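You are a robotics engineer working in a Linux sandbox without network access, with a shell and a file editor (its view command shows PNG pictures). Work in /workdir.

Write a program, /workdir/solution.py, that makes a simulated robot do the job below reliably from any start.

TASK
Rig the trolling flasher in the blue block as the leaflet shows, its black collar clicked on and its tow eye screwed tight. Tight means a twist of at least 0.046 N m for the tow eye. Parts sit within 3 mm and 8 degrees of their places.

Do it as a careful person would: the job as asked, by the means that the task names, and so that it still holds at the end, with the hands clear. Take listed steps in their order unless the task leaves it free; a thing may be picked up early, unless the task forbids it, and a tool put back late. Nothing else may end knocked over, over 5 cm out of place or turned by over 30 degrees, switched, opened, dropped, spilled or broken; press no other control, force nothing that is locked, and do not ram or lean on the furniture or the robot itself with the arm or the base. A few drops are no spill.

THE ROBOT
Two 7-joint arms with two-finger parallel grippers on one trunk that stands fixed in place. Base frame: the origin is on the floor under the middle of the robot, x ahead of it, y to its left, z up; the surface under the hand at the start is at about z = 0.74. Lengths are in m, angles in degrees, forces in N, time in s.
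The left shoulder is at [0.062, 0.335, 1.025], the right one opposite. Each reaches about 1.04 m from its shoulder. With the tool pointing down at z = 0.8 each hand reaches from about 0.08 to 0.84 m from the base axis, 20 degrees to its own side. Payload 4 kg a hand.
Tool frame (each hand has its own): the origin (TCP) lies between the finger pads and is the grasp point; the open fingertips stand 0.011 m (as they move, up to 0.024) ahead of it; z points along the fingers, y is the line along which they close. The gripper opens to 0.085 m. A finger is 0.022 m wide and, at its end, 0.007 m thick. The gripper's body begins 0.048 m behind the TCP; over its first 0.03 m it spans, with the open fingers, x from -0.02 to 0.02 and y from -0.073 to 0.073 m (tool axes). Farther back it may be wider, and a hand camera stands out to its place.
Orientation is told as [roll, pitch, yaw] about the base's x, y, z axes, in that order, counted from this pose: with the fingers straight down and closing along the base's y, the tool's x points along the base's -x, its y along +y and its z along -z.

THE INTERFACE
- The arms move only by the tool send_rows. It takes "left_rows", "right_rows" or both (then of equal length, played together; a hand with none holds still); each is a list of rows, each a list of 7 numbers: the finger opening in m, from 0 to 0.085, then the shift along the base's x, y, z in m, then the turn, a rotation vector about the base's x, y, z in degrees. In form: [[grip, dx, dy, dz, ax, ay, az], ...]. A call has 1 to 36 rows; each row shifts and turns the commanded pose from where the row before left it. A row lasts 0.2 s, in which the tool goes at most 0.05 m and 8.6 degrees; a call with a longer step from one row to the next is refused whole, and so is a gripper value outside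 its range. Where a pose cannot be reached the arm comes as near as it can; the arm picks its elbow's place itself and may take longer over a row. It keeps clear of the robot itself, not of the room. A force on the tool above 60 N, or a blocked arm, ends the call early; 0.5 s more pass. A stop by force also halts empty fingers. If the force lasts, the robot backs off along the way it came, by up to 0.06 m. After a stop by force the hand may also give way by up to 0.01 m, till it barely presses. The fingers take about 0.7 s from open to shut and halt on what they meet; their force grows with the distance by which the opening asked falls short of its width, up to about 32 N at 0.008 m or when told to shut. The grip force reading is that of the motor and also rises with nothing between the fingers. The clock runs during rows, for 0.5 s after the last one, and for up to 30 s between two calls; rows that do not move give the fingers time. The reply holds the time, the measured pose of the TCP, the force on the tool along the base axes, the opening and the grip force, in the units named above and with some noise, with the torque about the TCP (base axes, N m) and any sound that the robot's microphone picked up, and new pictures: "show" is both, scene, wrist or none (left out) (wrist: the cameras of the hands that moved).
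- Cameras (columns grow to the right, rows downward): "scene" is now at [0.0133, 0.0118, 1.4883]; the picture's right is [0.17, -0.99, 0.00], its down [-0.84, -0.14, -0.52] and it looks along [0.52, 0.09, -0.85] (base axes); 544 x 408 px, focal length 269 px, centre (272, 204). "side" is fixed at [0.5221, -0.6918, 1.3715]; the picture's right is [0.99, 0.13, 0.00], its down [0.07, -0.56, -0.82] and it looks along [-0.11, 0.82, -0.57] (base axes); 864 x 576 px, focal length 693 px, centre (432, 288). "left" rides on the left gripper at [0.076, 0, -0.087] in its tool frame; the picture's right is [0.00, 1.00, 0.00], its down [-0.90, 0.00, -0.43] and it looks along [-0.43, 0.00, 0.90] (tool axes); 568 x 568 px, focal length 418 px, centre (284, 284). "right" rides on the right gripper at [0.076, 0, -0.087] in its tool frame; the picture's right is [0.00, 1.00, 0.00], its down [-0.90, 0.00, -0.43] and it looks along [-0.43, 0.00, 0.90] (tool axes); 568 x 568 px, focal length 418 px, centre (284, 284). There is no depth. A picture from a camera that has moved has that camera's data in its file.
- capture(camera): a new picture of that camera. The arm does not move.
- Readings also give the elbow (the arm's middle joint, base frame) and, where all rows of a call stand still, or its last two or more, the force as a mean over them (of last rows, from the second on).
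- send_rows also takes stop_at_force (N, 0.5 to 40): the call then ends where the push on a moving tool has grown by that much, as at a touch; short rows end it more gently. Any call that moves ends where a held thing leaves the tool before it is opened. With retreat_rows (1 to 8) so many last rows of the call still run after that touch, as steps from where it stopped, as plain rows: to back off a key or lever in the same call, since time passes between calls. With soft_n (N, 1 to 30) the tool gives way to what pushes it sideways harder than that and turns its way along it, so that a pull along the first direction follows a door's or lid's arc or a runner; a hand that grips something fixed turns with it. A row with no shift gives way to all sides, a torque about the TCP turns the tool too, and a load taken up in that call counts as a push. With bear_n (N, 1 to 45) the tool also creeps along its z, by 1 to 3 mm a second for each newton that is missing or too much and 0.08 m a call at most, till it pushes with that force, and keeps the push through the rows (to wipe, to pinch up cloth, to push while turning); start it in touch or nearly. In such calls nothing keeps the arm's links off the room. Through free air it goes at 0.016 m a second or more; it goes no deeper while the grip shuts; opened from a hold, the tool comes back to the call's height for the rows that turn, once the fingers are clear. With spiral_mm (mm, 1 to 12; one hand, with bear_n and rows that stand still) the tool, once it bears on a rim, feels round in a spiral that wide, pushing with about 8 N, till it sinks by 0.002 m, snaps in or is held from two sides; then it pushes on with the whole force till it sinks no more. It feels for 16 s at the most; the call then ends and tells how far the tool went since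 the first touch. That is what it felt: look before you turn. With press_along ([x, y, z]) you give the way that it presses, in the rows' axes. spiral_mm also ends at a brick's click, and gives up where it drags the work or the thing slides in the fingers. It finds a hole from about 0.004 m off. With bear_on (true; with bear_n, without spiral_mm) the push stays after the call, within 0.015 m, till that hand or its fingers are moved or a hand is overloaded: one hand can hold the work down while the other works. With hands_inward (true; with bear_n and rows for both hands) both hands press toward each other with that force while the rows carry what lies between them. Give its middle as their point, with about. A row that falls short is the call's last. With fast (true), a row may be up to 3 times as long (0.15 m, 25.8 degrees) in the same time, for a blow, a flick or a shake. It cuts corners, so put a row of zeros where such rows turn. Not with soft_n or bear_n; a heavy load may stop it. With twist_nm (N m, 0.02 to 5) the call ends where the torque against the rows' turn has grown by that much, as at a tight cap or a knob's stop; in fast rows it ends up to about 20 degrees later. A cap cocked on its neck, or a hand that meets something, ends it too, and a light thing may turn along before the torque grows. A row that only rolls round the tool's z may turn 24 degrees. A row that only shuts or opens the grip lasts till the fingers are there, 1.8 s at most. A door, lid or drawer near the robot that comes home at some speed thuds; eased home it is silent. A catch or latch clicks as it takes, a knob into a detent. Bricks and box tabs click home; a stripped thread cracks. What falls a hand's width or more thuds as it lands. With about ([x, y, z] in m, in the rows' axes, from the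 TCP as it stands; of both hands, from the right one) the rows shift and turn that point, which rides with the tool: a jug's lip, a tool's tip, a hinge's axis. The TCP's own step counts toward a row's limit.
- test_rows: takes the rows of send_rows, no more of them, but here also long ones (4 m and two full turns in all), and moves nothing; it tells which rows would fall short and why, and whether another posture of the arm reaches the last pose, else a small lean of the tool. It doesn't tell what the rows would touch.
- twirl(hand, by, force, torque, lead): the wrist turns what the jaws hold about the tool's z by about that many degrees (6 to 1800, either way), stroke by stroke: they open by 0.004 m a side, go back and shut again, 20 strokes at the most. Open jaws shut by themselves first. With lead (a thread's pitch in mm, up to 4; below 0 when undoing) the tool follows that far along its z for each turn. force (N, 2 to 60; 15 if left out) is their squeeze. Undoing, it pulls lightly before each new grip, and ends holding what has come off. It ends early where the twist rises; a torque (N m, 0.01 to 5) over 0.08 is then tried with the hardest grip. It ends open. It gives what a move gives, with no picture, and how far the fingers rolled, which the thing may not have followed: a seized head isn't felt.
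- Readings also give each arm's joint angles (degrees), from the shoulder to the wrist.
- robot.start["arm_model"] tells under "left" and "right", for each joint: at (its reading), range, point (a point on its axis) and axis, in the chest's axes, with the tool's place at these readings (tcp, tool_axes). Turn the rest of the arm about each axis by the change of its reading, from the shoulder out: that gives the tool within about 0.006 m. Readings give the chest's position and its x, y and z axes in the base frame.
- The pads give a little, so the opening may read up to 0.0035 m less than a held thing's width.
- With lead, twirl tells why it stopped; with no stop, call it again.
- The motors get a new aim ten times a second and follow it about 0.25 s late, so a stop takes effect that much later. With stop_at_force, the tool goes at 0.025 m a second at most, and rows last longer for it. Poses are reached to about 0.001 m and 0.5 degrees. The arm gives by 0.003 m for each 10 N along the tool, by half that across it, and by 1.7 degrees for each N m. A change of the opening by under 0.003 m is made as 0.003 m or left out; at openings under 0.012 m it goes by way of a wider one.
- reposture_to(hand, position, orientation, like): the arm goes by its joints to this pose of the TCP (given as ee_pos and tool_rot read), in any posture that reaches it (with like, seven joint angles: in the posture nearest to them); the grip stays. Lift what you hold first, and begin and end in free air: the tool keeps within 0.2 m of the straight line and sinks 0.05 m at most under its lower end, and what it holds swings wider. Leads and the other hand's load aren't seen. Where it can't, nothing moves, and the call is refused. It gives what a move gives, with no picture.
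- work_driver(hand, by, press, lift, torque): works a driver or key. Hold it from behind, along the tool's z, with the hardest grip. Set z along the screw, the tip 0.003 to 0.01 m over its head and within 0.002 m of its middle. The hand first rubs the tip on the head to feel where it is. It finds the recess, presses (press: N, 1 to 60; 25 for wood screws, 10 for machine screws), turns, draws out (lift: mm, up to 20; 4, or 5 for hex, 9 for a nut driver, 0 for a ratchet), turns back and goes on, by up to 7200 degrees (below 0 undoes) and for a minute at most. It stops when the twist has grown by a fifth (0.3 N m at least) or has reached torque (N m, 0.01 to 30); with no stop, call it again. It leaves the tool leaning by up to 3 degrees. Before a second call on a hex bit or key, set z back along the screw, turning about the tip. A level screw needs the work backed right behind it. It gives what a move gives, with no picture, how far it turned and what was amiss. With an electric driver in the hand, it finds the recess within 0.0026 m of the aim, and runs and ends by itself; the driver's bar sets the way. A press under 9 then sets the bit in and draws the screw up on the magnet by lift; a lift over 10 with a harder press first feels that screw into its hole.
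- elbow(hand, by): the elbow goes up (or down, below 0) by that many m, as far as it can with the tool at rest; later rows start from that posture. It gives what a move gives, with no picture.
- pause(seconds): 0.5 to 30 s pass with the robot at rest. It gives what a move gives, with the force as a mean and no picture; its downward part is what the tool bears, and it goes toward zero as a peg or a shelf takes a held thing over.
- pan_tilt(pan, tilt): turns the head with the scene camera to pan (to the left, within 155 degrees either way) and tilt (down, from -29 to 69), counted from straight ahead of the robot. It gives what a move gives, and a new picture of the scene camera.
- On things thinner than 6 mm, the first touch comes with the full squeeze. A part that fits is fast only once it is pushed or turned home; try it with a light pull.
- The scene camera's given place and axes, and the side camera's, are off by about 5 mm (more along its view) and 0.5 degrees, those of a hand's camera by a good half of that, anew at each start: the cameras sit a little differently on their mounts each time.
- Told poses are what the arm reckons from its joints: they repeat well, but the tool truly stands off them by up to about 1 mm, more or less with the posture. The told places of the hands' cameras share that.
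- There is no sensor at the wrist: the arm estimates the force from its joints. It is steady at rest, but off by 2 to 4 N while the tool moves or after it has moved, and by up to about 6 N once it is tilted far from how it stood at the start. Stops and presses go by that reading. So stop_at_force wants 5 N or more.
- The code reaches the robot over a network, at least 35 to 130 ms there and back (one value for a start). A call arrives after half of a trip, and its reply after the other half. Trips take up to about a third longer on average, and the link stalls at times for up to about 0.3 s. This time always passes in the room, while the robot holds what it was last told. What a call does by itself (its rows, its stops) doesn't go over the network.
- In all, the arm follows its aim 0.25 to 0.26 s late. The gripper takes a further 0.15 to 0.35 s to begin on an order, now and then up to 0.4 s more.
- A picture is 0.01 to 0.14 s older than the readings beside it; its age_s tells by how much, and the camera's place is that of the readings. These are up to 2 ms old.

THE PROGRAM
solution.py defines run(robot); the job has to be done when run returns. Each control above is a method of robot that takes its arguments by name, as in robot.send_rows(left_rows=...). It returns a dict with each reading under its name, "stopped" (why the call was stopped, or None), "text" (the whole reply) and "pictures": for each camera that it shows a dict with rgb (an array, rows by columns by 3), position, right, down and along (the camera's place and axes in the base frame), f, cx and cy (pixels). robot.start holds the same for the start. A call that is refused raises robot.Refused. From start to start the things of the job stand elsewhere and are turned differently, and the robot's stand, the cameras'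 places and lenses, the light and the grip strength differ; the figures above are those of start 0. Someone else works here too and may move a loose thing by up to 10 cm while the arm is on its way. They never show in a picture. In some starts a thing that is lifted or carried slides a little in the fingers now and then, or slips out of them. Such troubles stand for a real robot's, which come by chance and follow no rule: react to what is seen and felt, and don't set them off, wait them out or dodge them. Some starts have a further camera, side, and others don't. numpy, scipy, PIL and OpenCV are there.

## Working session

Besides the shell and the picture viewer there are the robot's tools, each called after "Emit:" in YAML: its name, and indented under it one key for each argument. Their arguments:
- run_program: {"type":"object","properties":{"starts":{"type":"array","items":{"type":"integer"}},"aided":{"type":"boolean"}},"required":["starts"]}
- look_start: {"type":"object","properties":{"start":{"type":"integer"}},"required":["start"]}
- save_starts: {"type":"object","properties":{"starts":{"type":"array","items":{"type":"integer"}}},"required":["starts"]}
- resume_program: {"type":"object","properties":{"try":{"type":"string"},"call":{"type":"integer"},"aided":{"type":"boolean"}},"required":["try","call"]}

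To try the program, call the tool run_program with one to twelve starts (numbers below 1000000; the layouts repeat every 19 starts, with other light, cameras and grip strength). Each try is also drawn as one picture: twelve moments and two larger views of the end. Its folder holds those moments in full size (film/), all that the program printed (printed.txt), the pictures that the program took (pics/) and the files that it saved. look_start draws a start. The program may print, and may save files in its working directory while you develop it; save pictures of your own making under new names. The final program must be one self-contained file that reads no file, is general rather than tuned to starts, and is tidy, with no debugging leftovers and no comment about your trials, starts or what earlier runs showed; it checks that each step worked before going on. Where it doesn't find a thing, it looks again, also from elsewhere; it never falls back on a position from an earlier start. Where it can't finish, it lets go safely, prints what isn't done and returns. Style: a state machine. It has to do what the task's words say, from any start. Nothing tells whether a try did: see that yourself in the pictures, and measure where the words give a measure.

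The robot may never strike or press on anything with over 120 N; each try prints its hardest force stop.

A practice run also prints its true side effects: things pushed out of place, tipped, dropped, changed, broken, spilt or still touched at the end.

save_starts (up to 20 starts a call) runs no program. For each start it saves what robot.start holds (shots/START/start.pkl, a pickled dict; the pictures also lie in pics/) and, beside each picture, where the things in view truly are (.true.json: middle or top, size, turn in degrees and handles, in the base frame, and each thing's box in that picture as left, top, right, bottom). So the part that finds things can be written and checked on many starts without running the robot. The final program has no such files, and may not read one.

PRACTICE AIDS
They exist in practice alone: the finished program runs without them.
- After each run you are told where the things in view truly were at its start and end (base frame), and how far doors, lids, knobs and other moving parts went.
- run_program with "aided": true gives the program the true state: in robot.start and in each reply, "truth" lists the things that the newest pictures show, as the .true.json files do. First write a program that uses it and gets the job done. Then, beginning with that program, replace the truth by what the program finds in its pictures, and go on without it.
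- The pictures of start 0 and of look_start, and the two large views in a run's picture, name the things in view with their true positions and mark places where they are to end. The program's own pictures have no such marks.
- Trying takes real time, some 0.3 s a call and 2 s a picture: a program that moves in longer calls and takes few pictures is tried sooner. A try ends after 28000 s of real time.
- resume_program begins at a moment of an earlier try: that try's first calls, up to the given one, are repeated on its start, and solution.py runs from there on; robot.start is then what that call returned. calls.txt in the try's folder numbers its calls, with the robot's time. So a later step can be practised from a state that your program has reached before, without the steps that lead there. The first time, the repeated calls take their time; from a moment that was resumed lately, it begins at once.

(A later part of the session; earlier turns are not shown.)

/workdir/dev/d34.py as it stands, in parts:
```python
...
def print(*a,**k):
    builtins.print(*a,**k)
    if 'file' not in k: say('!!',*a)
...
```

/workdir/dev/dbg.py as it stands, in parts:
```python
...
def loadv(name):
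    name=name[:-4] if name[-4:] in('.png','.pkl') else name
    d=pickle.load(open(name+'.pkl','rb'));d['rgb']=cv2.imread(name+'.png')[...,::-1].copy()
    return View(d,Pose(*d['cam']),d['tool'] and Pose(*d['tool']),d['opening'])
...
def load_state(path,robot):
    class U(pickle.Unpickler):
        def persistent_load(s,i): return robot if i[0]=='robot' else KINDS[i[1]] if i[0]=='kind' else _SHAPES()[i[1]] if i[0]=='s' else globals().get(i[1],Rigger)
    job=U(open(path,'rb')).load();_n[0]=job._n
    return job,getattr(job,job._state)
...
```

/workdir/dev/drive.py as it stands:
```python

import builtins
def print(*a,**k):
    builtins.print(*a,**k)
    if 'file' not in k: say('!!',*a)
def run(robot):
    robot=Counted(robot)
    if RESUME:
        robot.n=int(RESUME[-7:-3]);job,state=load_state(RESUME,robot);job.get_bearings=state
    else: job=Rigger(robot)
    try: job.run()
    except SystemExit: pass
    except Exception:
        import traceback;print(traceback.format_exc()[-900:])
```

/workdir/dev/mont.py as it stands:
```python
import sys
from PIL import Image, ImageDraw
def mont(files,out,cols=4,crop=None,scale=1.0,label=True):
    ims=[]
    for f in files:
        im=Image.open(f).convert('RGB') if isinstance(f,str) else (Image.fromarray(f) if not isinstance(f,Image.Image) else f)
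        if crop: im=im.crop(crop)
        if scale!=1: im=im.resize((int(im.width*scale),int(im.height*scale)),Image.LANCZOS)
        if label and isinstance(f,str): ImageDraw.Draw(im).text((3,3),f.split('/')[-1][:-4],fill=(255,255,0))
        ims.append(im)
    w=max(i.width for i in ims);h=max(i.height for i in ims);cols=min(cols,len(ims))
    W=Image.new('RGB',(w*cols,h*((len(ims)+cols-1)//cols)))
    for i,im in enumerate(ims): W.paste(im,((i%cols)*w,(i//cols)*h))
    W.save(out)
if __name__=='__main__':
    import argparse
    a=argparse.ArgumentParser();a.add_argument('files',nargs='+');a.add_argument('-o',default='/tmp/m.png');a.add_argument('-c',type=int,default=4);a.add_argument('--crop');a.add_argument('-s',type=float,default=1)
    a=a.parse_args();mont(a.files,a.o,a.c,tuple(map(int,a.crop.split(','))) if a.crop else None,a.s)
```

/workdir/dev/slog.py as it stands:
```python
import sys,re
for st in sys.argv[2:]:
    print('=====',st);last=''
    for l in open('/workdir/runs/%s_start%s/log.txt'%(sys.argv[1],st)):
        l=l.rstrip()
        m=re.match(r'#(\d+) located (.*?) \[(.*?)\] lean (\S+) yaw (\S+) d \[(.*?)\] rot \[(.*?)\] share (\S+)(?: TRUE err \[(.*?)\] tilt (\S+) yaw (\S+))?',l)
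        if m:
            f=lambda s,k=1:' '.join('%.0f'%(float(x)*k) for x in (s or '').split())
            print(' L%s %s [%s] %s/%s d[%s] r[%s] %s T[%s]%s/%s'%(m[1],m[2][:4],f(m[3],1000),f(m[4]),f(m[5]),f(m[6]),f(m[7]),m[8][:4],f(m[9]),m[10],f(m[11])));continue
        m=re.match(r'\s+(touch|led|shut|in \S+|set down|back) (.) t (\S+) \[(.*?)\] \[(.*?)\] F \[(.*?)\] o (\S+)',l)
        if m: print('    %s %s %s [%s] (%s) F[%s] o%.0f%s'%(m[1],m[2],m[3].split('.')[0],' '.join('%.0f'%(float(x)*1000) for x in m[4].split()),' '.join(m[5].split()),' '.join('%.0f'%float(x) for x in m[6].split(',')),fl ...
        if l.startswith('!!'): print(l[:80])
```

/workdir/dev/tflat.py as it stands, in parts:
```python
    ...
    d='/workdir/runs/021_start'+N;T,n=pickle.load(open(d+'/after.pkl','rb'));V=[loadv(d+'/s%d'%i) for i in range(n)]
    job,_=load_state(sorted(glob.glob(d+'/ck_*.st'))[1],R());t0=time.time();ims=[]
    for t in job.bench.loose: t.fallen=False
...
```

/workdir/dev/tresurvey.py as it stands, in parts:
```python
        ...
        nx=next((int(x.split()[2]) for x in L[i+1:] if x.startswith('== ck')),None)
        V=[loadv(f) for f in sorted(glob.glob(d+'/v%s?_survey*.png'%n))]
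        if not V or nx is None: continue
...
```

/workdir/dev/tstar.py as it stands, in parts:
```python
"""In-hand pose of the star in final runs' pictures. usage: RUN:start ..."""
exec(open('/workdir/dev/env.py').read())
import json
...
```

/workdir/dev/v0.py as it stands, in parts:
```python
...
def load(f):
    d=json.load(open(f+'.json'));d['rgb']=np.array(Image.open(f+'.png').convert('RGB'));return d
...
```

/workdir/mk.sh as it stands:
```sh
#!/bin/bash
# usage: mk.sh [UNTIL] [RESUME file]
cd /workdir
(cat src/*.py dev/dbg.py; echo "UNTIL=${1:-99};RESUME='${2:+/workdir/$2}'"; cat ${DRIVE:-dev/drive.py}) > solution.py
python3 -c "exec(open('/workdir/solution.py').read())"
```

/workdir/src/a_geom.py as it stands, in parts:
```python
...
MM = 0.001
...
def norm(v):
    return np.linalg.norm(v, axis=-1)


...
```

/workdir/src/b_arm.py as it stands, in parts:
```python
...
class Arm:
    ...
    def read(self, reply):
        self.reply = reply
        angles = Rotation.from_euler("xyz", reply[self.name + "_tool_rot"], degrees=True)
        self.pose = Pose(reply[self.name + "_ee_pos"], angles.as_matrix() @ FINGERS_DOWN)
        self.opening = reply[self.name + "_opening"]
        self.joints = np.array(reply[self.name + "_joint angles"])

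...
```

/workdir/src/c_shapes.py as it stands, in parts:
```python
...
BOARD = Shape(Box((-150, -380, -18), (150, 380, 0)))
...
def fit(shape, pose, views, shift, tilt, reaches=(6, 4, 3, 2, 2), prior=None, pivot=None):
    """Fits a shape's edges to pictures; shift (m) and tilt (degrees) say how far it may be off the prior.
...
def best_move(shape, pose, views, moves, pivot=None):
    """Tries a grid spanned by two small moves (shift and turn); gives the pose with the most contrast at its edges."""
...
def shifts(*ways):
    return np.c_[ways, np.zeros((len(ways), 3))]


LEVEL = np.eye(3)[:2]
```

```bash
cd /workdir; cat runs/035_start205/log.txt | cut -c1-150; DRIVE=dev/d34.py ./mk.sh 99 runs/032_start203/ck_0055.st
```

```text
!! START ([0.561, -0.266, 0.761], -87.0, 87)
!! overlap -0.0049969 8
!! support [ 0.595  -0.2657  0.7615] [-1.     -0.0062 -0.    ]
!! far [ 0.5224 -0.2695  0.76  ]
    touch r t 163.6 [ 0.5333 -0.2684  0.7842] [0 0] F [0.2, 1.1, 0.8] o 0.0 [-0.7  0.1  0.2] stopped in row 10 (right hand): the forc 
    led r t 166.7 [ 0.5151 -0.2684  0.7831] [0 0] F [1.4, -0.3, 2.3] o 0.0 [-18.9   0.1  -0.9]  
!! AFTER drag [0.7, 4, 0] ([0.561, -0.266, 0.761], -87.0, 87)
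    touch r t 178.3 [ 0.5263 -0.2693  0.7838] [ 1 -1] F [-0.2, 1.1, 2.0] o 0.0 [ 0.  -0.1 -0.2] stopped in row 10 (right hand): the forc 
    led r t 181.4 [ 0.5069 -0.2691  0.7818] [1 0] F [2.5, 1.0, 1.4] o 0.0 [-19.4   0.1  -2.2]  
!! AFTER drag [0.9, 4, 0] ([0.561, -0.266, 0.761], -87.0, 87)
    touch r t 191.3 [ 0.526  -0.2688  0.7837] [0 0] F [-0.8, 2.1, 1.3] o 0.0 [-0.3  0.4 -0.3] stopped in row 10 (right hand): the forc 
    led r t 194.4 [ 0.5111 -0.2687  0.7826] [0 1] F [3.4, 0.5, 8.5] o 0.0 [-15.2   0.5  -1.4]  
!! AFTER drag [0.9, 10, 0] ([0.56, -0.258, 0.759], -72.0, 90)
```

Emit:
resume_program:
  try: "032_start203"
  call: 55
  aided: true

```text
start 203: the program ran to its end; ended at 182 s after 1 calls; force stops 0; side effects: none; picture: runs/036_start203/film.png
truly, at the start (base frame, m): keel weight middle [0.241, -0.06, 0.766], turned 90.0 degrees; green rig bead middle [0.354, 0.208, 0.763], turned -58.0 degrees; star bush middle [0.317, 0.305, 0.767], turned -23.0 degrees; disc star middle [0.44, 0.25, 0.779], turned -90.0 degrees; red rig bead middle [0.279, 0.257, 0.763], turned -71.0 degrees; leaf carrier middle [0.424, 0.107, 0.775], turned -170.0 degrees; core tube middle [0.475, -0.165, 0.783], turned -90.0 degrees; rotor leaf middle [0.461, -0.225, 0.804], turned 0.0 degrees; rotor leaf middle [0.461, -0.27, 0.804], turned 0.0 degrees; rotor leaf middle [0.461, -0.315, 0.804], turned 0.0 degrees; rotor leaf middle [0.461, -0.36, 0.804], turned 0.0 degrees; leaf hood middle [0.378, -0.38, 0.767], turned 101.0 degrees; red rig bead middle [0.522, -0.12, 0.763], turned -64.0 degrees; nose cone middle [0.29, -0.26, 0.765], turned -90.0 degrees; green rig bead middle [0.503, -0.076, 0.763], turned 164.0 degrees; flasher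 shaft middle [0.35, -0.026, 0.772], turned 0.0 degrees
truly, at the end (base frame, m): keel weight middle [0.241, -0.06, 0.766], turned 90.0 degrees; green rig bead middle [0.354, 0.208, 0.763], turned -58.0 degrees; star bush middle [0.317, 0.305, 0.767], turned -23.0 degrees; disc star middle [0.44, 0.25, 0.779], turned -90.0 degrees; red rig bead middle [0.279, 0.257, 0.763], turned -71.0 degrees; leaf carrier middle [0.424, 0.107, 0.775], turned -170.0 degrees; core tube middle [0.475, -0.165, 0.783], turned -90.0 degrees; rotor leaf middle [0.461, -0.225, 0.804], turned 0.0 degrees; rotor leaf middle [0.461, -0.27, 0.804], turned 0.0 degrees; rotor leaf middle [0.461, -0.315, 0.804], turned 0.0 degrees; rotor leaf middle [0.485, -0.201, 0.761], turned 46.0 degrees; leaf hood middle [0.378, -0.38, 0.767], turned 101.0 degrees; red rig bead middle [0.522, -0.12, 0.763], turned -64.0 degrees; nose cone middle [0.29, -0.26, 0.766], turned -90.0 degrees; green rig bead middle [0.503, -0.076, 0.763], turned 164.0 degrees; flasher shaft middle [0.35, -0.026, 0.772], turned 0.0 degrees
START ([0.485, -0.201, 0.761], 46.0, 91)
overlap -0.0084 17
support [ 0.473  -0.2076  0.7612] [ 0.8987  0.4386 -0.    ]
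far [ 0.5068 -0.2089  0.755 ]
```

```bash
cd /workdir; python3 - <<'E'
import pickle,numpy as np
for s in range(201,209):
    f=open('runs/032_start%d/truth.log'%s,'rb');last={};out=[]
    while True:
        try: n,t,tr=pickle.load(f)
        except EOFError: break
        for u in tr:
            if u['name'] in('flasher shaft','nose cone'):
                c=np.array(u['centre'])
                if u['name'] in last and np.linalg.norm(c-last[u['name']][1])>.0018: out.append((u['name'][:5],last[u['name']][0],(n,t),np.round((c-last[u['name']][1])*1000)))
                last[u['name']]=((n,t),c)
    print(s,out)
E
grep -n "STOP" runs/032_start208/log.txt | grep -v "held thing" | cut -c1-200; python3 dev/slog.py 032 203 | tail -42;  python3 dev/slog.py 032 207 | tail -12
```

```text
201 []
202 []
203 [('nose ', (102, 322.5), (114, 360.5), array([ 6., -9.,  0.])), ('flash', (102, 322.5), (114, 360.5), array([  6., -10.,   0.])), ('nose ', (135, 424.8), (145, 461.4), array([0., 2., 0.])), ('flash', (135, 424.8), (145, 461.4), array([0., 2., 0.])), ('nose ', (190, 618.9), (203, 661.3), array([2., 6., 0.])), ('flash', (190, 618.9), (203, 661.3), array([1., 5., 0.]))]
204 []
205 []
206 []
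207 []
208 [('nose ', (313, 927.3), (330, 974.0), array([  6., -16.,   0.])), ('flash', (313, 927.3), (330, 974.0), array([  6., -17.,   0.]))]
225:    [STOP 322] stopped in row 4 (right hand): the force on the tool passed its limit at 62 N (the readings are from after the stop); the commanded pose is now the measured one [0.0588, 0.3349, 1.4
 L100 leaf [508 -252 761] 89/-52 d[-0 0 -0] r[0 -0 0] 0.79 T[-0 -0 2]90/-53
    touch r 823 [532 -234 780] (-52 0) F[-1 0 1] o48
    led r 829 [549 -236 780] (-82 0) F[-2 -4 9] o49
 L102 leaf [546 -261 752] 91/2 d[28 -23 -11] r[-97 66 -45] 0.79 T[-13 -58 -1]72/-77
 L103 leaf [531 -240 763] 72/-78 d[-15 21 11] r[103 -64 47] 0.78 T[-1 -0 0]72/-77
 L104 leaf [532 -241 764] 72/-78 d[0 -0 1] r[-0 1 0] 0.80 T[-0 -1 1]72/-77
    shut r 886 [563 -234 768] (12 3) F[0 1 1] o29
    in 12.5 r 907 [461 -376 818] (-90 -67) F[3 0 -0] o29
    in 13.4 r 916 [460 -376 819] (-89 -67) F[3 2 -2] o29
    in 17.6 r 923 [459 -374 824] (-90 -67) F[0 2 -2] o29
    in 17.3 r 932 [459 -378 823] (-90 -67) F[0 2 -2] o29
    in 17.4 r 936 [459 -372 823] (-89 -67) F[-0 1 1] o29
!! Step 1: the leaf does not go into the rack.
    in 13.9 r 945 [460 -375 820] (-90 -67) F[1 1 -0] o29
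    in 13.0 r 956 [460 -376 819] (-89 -67) F[2 2 -2] o29
    in 17.6 r 963 [459 -374 824] (-90 -67) F[0 2 -1] o29
    in 17.4 r 968 [459 -379 824] (-89 -67) F[2 2 -2] o29
    in 17.3 r 974 [459 -372 824] (-90 -67) F[-0 1 -0] o29
!! Step 1: the leaf does not go into the rack.
    in 13.1 r 989 [460 -375 819] (-90 -67) F[5 2 -2] o29
    in 17.3 r 996 [459 -377 824] (-90 -67) F[-0 1 -1] o29
    in 12.2 r 1003 [461 -375 818] (-89 -67) F[4 1 -3] o29
    in 9.4 r 1013 [459 -379 816] (-89 -67) F[1 -2 -1] o29
    in 13.7 r 1022 [460 -373 820] (-89 -67) F[3 1 -1] o29
!! Step 1: the leaf does not go into the rack.
    in 13.2 r 1032 [460 -374 819] (-90 -68) F[3 2 1] o29
    in 17.7 r 1042 [460 -378 823] (-89 -69) F[-0 1 -0] o29
    in 11.9 r 1049 [461 -374 818] (-90 -69) F[3 1 -1] o29
    in 17.5 r 1060 [460 -378 823] (-89 -69) F[-1 0 -1] o29
    in 17.6 r 1065 [459 -372 823] (-89 -68) F[0 2 -2] o29
!! Step 1: the leaf does not go into the rack.
    in 12.2 r 1074 [461 -374 818] (-90 -68) F[3 3 -2] o29
    in 17.4 r 1083 [459 -377 823] (-89 -68) F[1 1 -0] o29
    in 11.8 r 1094 [461 -374 818] (-90 -68) F[2 1 0] o29
    in 17.5 r 1103 [460 -379 823] (-89 -69) F[-0 -1 0] o29
    in 17.5 r 1109 [459 -372 823] (-89 -68) F[1 -0 -0] o29
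!! Step 1: the leaf does not go into the rack.
    in 14.4 r 1121 [460 -374 820] (-90 -68) F[1 2 -1] o29
    in 17.4 r 1129 [459 -377 823] (-90 -68) F[1 1 -1] o29
    in 12.4 r 1140 [460 -374 818] (-90 -68) F[4 1 -1] o29
    in 17.5 r 1150 [460 -378 824] (-89 -67) F[-1 0 -1] o29
!! Not done: shaft, keel weight, green bead, star bush, disc star, collar, red b
    led r 910 [408 -342 780] (-13 0) F[-1 4 7] o49
 L103 leaf [421 -304 758] 90/123 d[5 10 -0] r[-0 -0 -44] 0.77 T[1 1 -1]90/122
 L104 leaf [421 -305 759] 90/122 d[-0 -1 1] r[0 -0 -1] 0.80 T[0 0 -0]90/122
    touch r 954 [399 -326 782] (-58 12) F[-0 1 1] o48
    led r 962 [412 -370 781] (-8 12) F[0 2 8] o49
    led r 964 [410 -385 782] (-8 12) F[-1 4 8] o49
 L106 leaf [421 -379 742] 90/118 d[12 -24 -21] r[-18 9 -54] 0.89 T[0 0 1]90/118
 L107 leaf [421 -379 742] 90/118 d[-0 -0 -0] r[0 -0 -0] 0.86 T[0 -0 1]90/118
!! Step 1: there is no way to take the leaf.
 L127 leaf [421 -379 742] 90/118 d[-0 -0 -0] r[-0 0 0] 0.88 T[0 -0 0]90/118
!! Step 1: there is no way to take the leaf.
!! Not done: shaft, keel weight, green bead, star bush, disc star, collar, red b
```

```bash
cd /workdir; cat dev/env.py | head -40; cat dev/replan.py; ls runs/032_start203/*survey*png | head -30; grep -n "def circle" -A4 src/*.py; grep -n "def wrap" -A4 src/*.py; sed -n 850,904p src/g_job.py
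```

```text
import sys,glob
sys.path.insert(0,'/workdir/dev')
for _f in sorted(glob.glob('/workdir/src/*.py')): exec(compile(open(_f).read(),_f,'exec'))
exec(open('/workdir/dev/dbg.py').read())
from mont import mont
def section(v,c,half=22,z0=-3,z1=25,s=14,normal=None):
    """picture on the upright plane through c that faces the camera; c=(x,y,zbase)"""
    c=np.array(c,float);d=unit((c-v.camera.p)*[1,1,0]) if normal is None else normal;e=np.cross(d,UP)
    X,Z=np.meshgrid(np.arange(-half*s,half*s+1)/s,np.arange(z1*s,z0*s-1,-1)/s)
    im=cv2.remap(v.rgb,*v.project(c+X[...,None]*MM*e+Z[...,None]*MM*UP).astype(np.float32).transpose(2,0,1),cv2.INTER_CUBIC)
    im=(255*(im/255.)**0.75).astype(np.uint8).copy()
    for x in range(-half//5*5+5,half+1,5):
        for z in range(0,z1+1,5): cv2.circle(im,(int((x+half)*s),int((z1-z)*s)),1,(0,255,255) if x and z else (255,0,255),-1)
    return im
def plan_view(v,c,half=22,s=10):
    c=np.array(c,float);X,Y=np.meshgrid(np.arange(-half*s,half*s+1)/s,np.arange(half*s,-half*s-1,-1)/s)
    im=cv2.remap(v.rgb,*v.project(c+np.dstack([X,Y,0*X])*MM).astype(np.float32).transpose(2,0,1),cv2.INTER_CUBIC)
    im=(255*(im/255.)**0.75).astype(np.uint8).copy()
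    for x in range(-half//5*5+5,half+1,5):
        for z in range(-half//5*5+5,half+1,5): cv2.circle(im,(int((x+half)*s),int((half-z)*s)),1,(0,255,255) if x and z else (255,0,255),-1)
    return im
def overlay(v,shape,pose,half=None,s=3,more=()):
    c=v.project(pose(shape.middle));half=half or int(shape.radius*v.f/v.camera.local(pose(shape.middle))[2]*1.25)+6
    s=s if s>20 else s*2*half;k=s/(2*half)
    M=np.array([[k,0,(half-c[0])*k],[0,k,(half-c[1])*k]]);im=cv2.warpAffine(v.rgb,M,(int(s),int(s)),flags=cv2.INTER_CUBIC)
    for sh,po in ((shape,pose),*more):
        for u in seen_edges(sh,po,v)[1]: cv2.circle(im,tuple(np.round((M@np.r_[u,1])*16).astype(int)),20,(0,255,255),-1,cv2.LINE_AA,4)
    return im
def survey_data(N):
    d=glob.glob('/workdir/runs/01[78]_start%d'%N)[0];p,R,T,names=pickle.load(open(d+'/survey.pkl','rb'))
    return Pose(p,R),[loadv(d+'/s%d'%i) for i in range(len(names))],names,T,loadv(d+'/scene')
NAMES={'green rig bead':'green bead','red rig bead':'red bead','rotor leaf':'leaf','flasher shaft':'shaft','star collar':'collar'}
def true_things(T):
    out=[];seen=[]
    for t in T:
        k=KINDS[NAMES.get(t['name'],t['name'])];R=spin(t['yaw'])
        if any(n==k.name and norm(np.array(c)-t['centre'])<.005 for n,c in seen): continue
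        seen.append((k.name,t['centre']))
        if k.name=='shaft': R=np.array([[0,0,1],[-1,0,0],[0,-1,0.]]).T
        th=Thing(k,Pose(np.array(t['centre'])-R@k.shape.middle,R));th.tilt=t['tilt'];out.append(th)
exec(open('/workdir/dev/kinlib.py').read())
# replay planning from a checkpoint: r.py run ck
def resume(run,ck):
    r=Sim(int(run.split('start')[1])%19);job,st=load_state('/workdir/runs/%s/%s'%(run,ck),r);r.job=job
    for a in job.arms:
        r.ch[a.name]=a.chain;r.q[a.name]=a.joints;r.p[a.name]=a.chain.forward(a.joints)[0];a.aim=r.p[a.name];r.o[a.name]=a.opening
    return job,st
def play(job,state):
    b=job.bench;n0=len(job.rig);n=0;LOG.clear();part=job.part
    LOG.append('%s at %s az %d lean %d:'%(part.kind.name,b.board.local(part.middle).round(3),azimuth(part.pose.axis),lean(part.pose.axis)))
    t0=time.time();tr=0
    while len(job.rig)==n0 and n<90:
        try:
            nm=state.__name__;t1=time.time();state=state();n+=1
            if nm=='slide_part': LOG.append('-> %s az %d (%.0fs)'%(b.board.local(part.middle)[:2].round(2),azimuth(part.pose.axis),time.time()-t1))
            elif time.time()-t1>6: LOG.append('[%s %.0fs]'%(nm,time.time()-t1))
            if nm=='set_down' and part.shape is LEAF: part.pose=b.settled(LEAF,part.pose@Pose(R=spin(90*(abs(part.pose.R[2,1])<.7))))
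        except Trouble as e:
            LOG.append("\n   TROUBLE %s in %s"%(e,state.__name__));tr+=1;state=job.next_part
            if tr>1: break
    print('%.0fs'%(time.time()-t0),' '.join(LOG).replace('settled ','>'),'' if len(job.rig)>n0 else 'FAIL',flush=True)
if __name__=='__main__':
    job,st=resume(sys.argv[1],sys.argv[2]);play(job,job.approach)
runs/032_start203/v019a_survey_toweye.png
runs/032_start203/v019b_survey_toweye.png
runs/032_start203/v019c_survey_toweye.png
runs/032_start203/v019d_survey_toweye.png
runs/032_start203/v019e_survey_toweye.png
runs/032_start203/v019f_survey_toweye.png
runs/032_start203/v019g_survey_toweye.png
runs/032_start203/v040a_survey_leaf.png
runs/032_start203/v040b_survey_leaf.png
runs/032_start203/v040c_survey_leaf.png
runs/032_start203/v040d_survey_leaf.png
runs/032_start203/v040e_survey_leaf.png
runs/032_start203/v040f_survey_leaf.png
runs/032_start203/v040g_survey_leaf.png
runs/032_start203/v040h_survey_leaf.png
runs/032_start203/v079a_survey_leafhood.png
runs/032_start203/v079b_survey_leafhood.png
runs/032_start203/v079c_survey_leafhood.png
runs/032_start203/v079d_survey_leafhood.png
runs/032_start203/v079e_survey_leafhood.png
runs/032_start203/v079f_survey_leafhood.png
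runs/032_start203/v079g_survey_leafhood.png
runs/032_start203/v079h_survey_leafhood.png
runs/032_start203/v079i_survey_leafhood.png
runs/032_start203/v080a_survey_leafcarrier.png
runs/032_start203/v080b_survey_leafcarrier.png
runs/032_start203/v080c_survey_leafcarrier.png
runs/032_start203/v080d_survey_leafcarrier.png
runs/032_start203/v080e_survey_leafcarrier.png
runs/032_start203/v080f_survey_leafcarrier.png
src/c_shapes.py:5:def circle(count):
src/c_shapes.py-6-    angles = (np.arange(count) + 0.5) * 2 * np.pi / count
src/c_shapes.py-7-    return np.c_[np.cos(angles), np.sin(angles), np.zeros(count)]
src/c_shapes.py-8-
src/c_shapes.py-9-
src/a_geom.py:85:def wrap(degrees, period=360.0):
src/a_geom.py-86-    return (degrees + period / 2) % period - period / 2
src/a_geom.py-87-
src/a_geom.py-88-
src/a_geom.py-89-def lean(axis):
            raise Trouble("the leaf does not go into its slot")
        part.slot = slot
        self.turn_rotor(empty - {slot})
        self.let_go(self.leaf_seat(slot))
        arm.slide(UP * 0.025, step=0.008)
        view = self.glance(arm, part.pose.R @ [0.012, 0.03, 0], part.pose.R @ [0.012, -0.03, 0])
        share = fit(LEAF, part.pose, [view], 0.001, 3)[1]
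        note("rigged", part, None, share, [view])
        return self.count_in() if share > SLOTTED else self.check_slot

    def check_slot(self):
        """Looks from both sides whether a leaf that has left the fingers over the rig stands in the nearest slot."""
        arm, part = self.arm, self.part
        part.slot = min(self.empty_slots(), key=lambda slot: norm(self.leaf_seat(slot).p - part.pose.p))
        part.pose = self.leaf_seat(part.slot)
        looks = [(part.pose @ self.grasp.tool).shifted(part.pose.R @ [0.025, side, 0.035]) for side in (0.04, -0.04)]
        self.travel(arm, looks[0], looks[1:])
        views = [arm.look(), arm.look(looks[1])]
        self.place_rotor(self.measure_spinner(self.rigged(CARRIER)[0], views))
        part.pose = self.leaf_seat(part.slot)
        share = fit(LEAF, part.pose, views, 0.001, 3)[1]
        note("checked", part, None, share, views)
        if share > SLOTTED:
            return self.count_in()
        self.miss(part, part.pose)
        return self.survey

    def sink_leaf(self, seat):
        """Lowers the held leaf into a slot, trying a little to either side if it stands up; tells whether it is in."""
        arm = self.arm
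        for aside in (0, 1.5, -1.5, 3, -3):
            arm.settle(seat @ Pose([0, aside * MM, 0.022]) @ arm.held.inverse(), arm.held.p, rise=6 * MM)
            foot = self.lower(0.025, -seat.axis, step=0.0012, force=6)
            log(arm, "in %.1f" % ((foot - seat.p)[2] / MM))
            if foot[2] < seat.p[2] + 0.008:
                return True
            arm.slide(UP * (seat.p[2] + 0.024 - foot[2]), step=0.004)
        return False

    def turn_rotor(self, empty):
        """Turns the carrier by the held leaf: to bring an empty slot near, at last to square it with the block."""
        arm, carrier, options = self.arm, self.rigged(CARRIER)[0], []
        for angle in np.arange(-90, 91, 15 if empty else 90) - self.askew(carrier):
            strain = min([self.strain(arm, self.over_slot(slot, angle)[1]) for slot in empty], default=0)
            options.append((max(0, strain - 1.5) + abs(angle) / 90, angle))
        start = carrier.pose.inverse() @ arm.aim.shifted(UP * 1.5 * MM)
        for _, angle in sorted(options):
            arc = [carrier.pose @ Pose(R=spin(each)) @ start for each in np.linspace(0, angle, int(abs(angle) / 4) + 2)]
            if self.roomy(arm, arm.chain.follow(arm.joints, arc + spread([arc[-1], arc[-1].shifted(UP * 0.04)]))):
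                if abs(angle) > 2:
                    arm.move(*arc, rest=1)
                    log(arm, "turned %.0f" % angle)
                    self.place_rotor(carrier.pose @ Pose(R=spin(angle)))
                return
```

```bash
cd /workdir; cat dev/kinflat.py; cat dev/kinsim.py | head -120
```

```text
"""kinflat.py leaf|star|shaft|steep|base seeds... : planner test for a dropped flat part"""
exec(open('/workdir/dev/replan.py').read().split('if __name__')[0])
what=sys.argv[1]
def forward(job,n):
    while len(job.rig)<n:
        due=sorted([t for t in job.bench.loose if job.is_due(t)],key=lambda t:-job.from_block(t.middle))[0];job.part=due
        if due.shape is SHAFT: due.pose=Pose(job.block.pose(UP*(BLOCK.height-TAB_DEPTH)),job.block.pose.R);job.shaft=due
        elif due.shape is LEAF: due.slot=len(job.rigged(LEAF));due.pose=job.leaf_seat(due.slot)
        else: due.pose=Pose(job.shaft.pose(UP*job.seat_height()),job.block.pose.R)
        job.count_in()
for seed in map(int,sys.argv[2:]):
    rng=np.random.default_rng(seed);r,job=make(seed%19);b=job.bench
    forward(job,{'star':4,'shaft':0}.get(what,12));n0=len(job.rig)
    part=sorted([t for t in b.loose if job.is_due(t)],key=lambda t:-job.from_block(t.middle))[0];src=part.middle;part.fallen=True
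    for _ in range(9999):
        s=rng.uniform(0,1)**2;xy=src*(1-s)+job.block.pose.p*s+np.r_[rng.normal(0,.04,2),0];z=BOARD_Z
        R={'leaf':spin(rng.uniform(0,360))@pitch(90)@spin(rng.choice([90,-90])),'star':spin(rng.uniform(0,90)),'shaft':spin(rng.normal(-90,25))@pitch(91)@spin(90+rng.uniform(-42,42)),
           'steep':spin(rng.uniform(0,360))@turn([rng.uniform(-.7,.7),0,0])@pitch(rng.uniform(40,140)),'base':spin(rng.normal(0,5)+rng.choice([0,180]))@pitch(90)@spin(rng.choice([90,-90]))}[what]
        if what=='base': xy=src+[rng.normal(0,.008),rng.choice([-.0225,.0225]),0];z+=.006
        part.pose=part.shape.resting(R,xy,z);c=b.cloud(part);c=c[c[:,2]>BOARD_Z+.0085*(what=='base')]
        if b.inset(xy)>.012 and cKDTree(c).query(part.cloud)[0].min()>(.002 if what=='base' else .005) and job.from_block(xy)>.07: break
    job.part=part;job.arm=job.arms[0];print(seed,'n=%d'%n0,end=' ');play(job,job.approach)
exec(open('/workdir/dev/kinlib.py').read())
for N in map(int,sys.argv[1:]):
    t0=time.time();r,job=make(N)
    state=job.next_part;LOG.clear();n=0
    while state and n<160:
        try:
            if state==job.next_part and len(job.rig)<18: LOG.append('| '+ORDER[len(job.rig)][:7]+':')
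            state=state();n+=1
        except Trouble as e:
            LOG.append('\n  TROUBLE %s in %s %s lean %.0f\n'%(e,state.__name__,job.part.middle.round(3),lean(job.part.pose.axis)))
            if state==job.finish or len(job.rig)==0: break
            job.arm.load=None;job.leave(job.arm);job.part.pose=Pose(job.shaft.pose(UP*job.stack_height()),job.shaft.pose.R);job.part.slot=0;state=job.count_in()
    print(N,'%.0fs hops %d'%(time.time()-t0,r.hops),' '.join(LOG).replace('shut ','').replace('settled ','>'),flush=True)
```

```bash
cd /workdir; cat > dev/tboard2.py <<'E'
exec(open('/workdir/dev/env.py').read())
import hashlib,time
for d in sorted(glob.glob('/workdir/runs/032_start*'))+sorted(glob.glob('/workdir/runs/024_start8[1-4]')):
    cks=sorted(glob.glob(d+'/ck_*.st'))
    class R: pass
    try: job,_=load_state(cks[1],None)
    except Exception as e: print(d,e);continue
    b0=job.bench.board;seen=set();out=[]
    for f in sorted(glob.glob(d+'/v*a_survey_*.png')):
        h=hashlib.md5(open(f,'rb').read()).hexdigest()
        if h in seen: continue
        seen.add(h);views=[loadv(g) for g in sorted(glob.glob(f.replace('a_survey','?_survey')))]
        t0=time.time();board=best_move(BOARD,b0,views,shifts(*LEVEL*0.03));board,sh=fit(BOARD,board,views,[0.01,0.01,0.0001],[0.01,0.01,2])
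        out.append('%d:[%.1f %.1f %.2f|%.1f s%.2f]'%(len(views),*((board.p-b0.p)[:2]/MM),board.yaw-b0.yaw,norm(board(BOARD.corners)-b0(BOARD.corners)).max()/MM,sh))
    print(d[-12:],' '.join(out),'%.1fs'%(time.time()-t0),flush=True)
E
OMP_NUM_THREADS=1 python3 dev/tboard2.py
```

```text
032_start201 7:[0.0 -0.0 -0.00|0.1 s0.62] 8:[0.2 -0.5 0.01|0.6 s0.69] 0.2s
032_start202 7:[0.0 0.0 -0.00|0.1 s0.79] 8:[0.0 0.1 0.01|0.2 s0.77] 0.2s
032_start203 7:[0.0 -0.0 -0.00|0.0 s0.73] 8:[0.0 0.6 -0.03|0.7 s0.82] 9:[6.2 -6.9 0.01|9.3 s0.80] 0.2s
032_start204 7:[0.0 0.0 0.00|0.1 s0.69] 8:[-0.1 -0.1 -0.00|0.2 s0.76] 9:[-0.1 -0.1 0.01|0.2 s0.74] 0.2s
032_start205 7:[0.0 0.0 0.00|0.1 s0.73] 8:[-0.1 -0.0 -0.02|0.2 s0.71] 8:[-0.1 0.3 0.00|0.3 s0.70] 0.1s
032_start206 7:[-0.0 -0.1 0.01|0.1 s0.56] 8:[-0.0 0.6 -0.03|0.7 s0.61] 9:[-0.1 1.2 -0.07|1.4 s0.58] 0.2s
032_start207 7:[0.0 -0.0 -0.00|0.0 s0.62] 8:[-0.1 0.0 -0.09|0.7 s0.68] 9:[0.0 0.1 -0.12|0.9 s0.67] 7:[-0.1 0.2 -0.07|0.6 s0.63] 8:[0.1 -0.5 -0.06|0.8 s0.71] 0.1s
032_start208 7:[0.0 0.0 0.00|0.1 s0.67] 8:[-0.0 0.6 -0.06|0.8 s0.67] 9:[-0.0 0.8 -0.05|1.1 s0.69] 7:[0.1 0.5 -0.10|1.1 s0.66] 8:[-0.0 0.1 -0.05|0.4 s0.67] 9:[6.0 -15.9 -0.06|17.3 s0.77] 0.2s
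/024_start81 7:[0.0 0.0 0.00|0.1 s0.75] 8:[-0.1 0.0 -0.05|0.5 s0.77] 9:[0.0 -0.0 -0.04|0.3 s0.74] 7:[0.0 -0.0 -0.03|0.2 s0.73] 8:[0.0 -0.3 -0.05|0.6 s0.71] 0.1s
/024_start82 7:[0.0 -0.0 -0.00|0.1 s0.63] 8:[-0.0 0.4 -0.02|0.5 s0.68] 7:[-0.1 0.5 -0.02|0.6 s0.60] 8:[0.1 -0.0 0.01|0.2 s0.67] 0.1s
/024_start83 7:[0.0 -0.0 0.00|0.1 s0.72] 8:[0.1 0.0 -0.05|0.5 s0.72] 9:[0.1 0.1 -0.03|0.3 s0.78] 0.1s
/024_start84 7:[0.0 -0.0 0.00|0.0 s0.66] 8:[0.3 -0.0 -0.02|0.5 s0.74] 9:[0.4 0.0 -0.02|0.5 s0.71] 7:[0.6 -0.1 0.04|0.9 s0.66] 8:[0.5 0.1 0.04|0.8 s0.70] 9:[0.1 0.0 -0.03|0.4 s0.74] 7:[-0.1 -0.1 -0.08|0.7 s0.70] 0.1s
```

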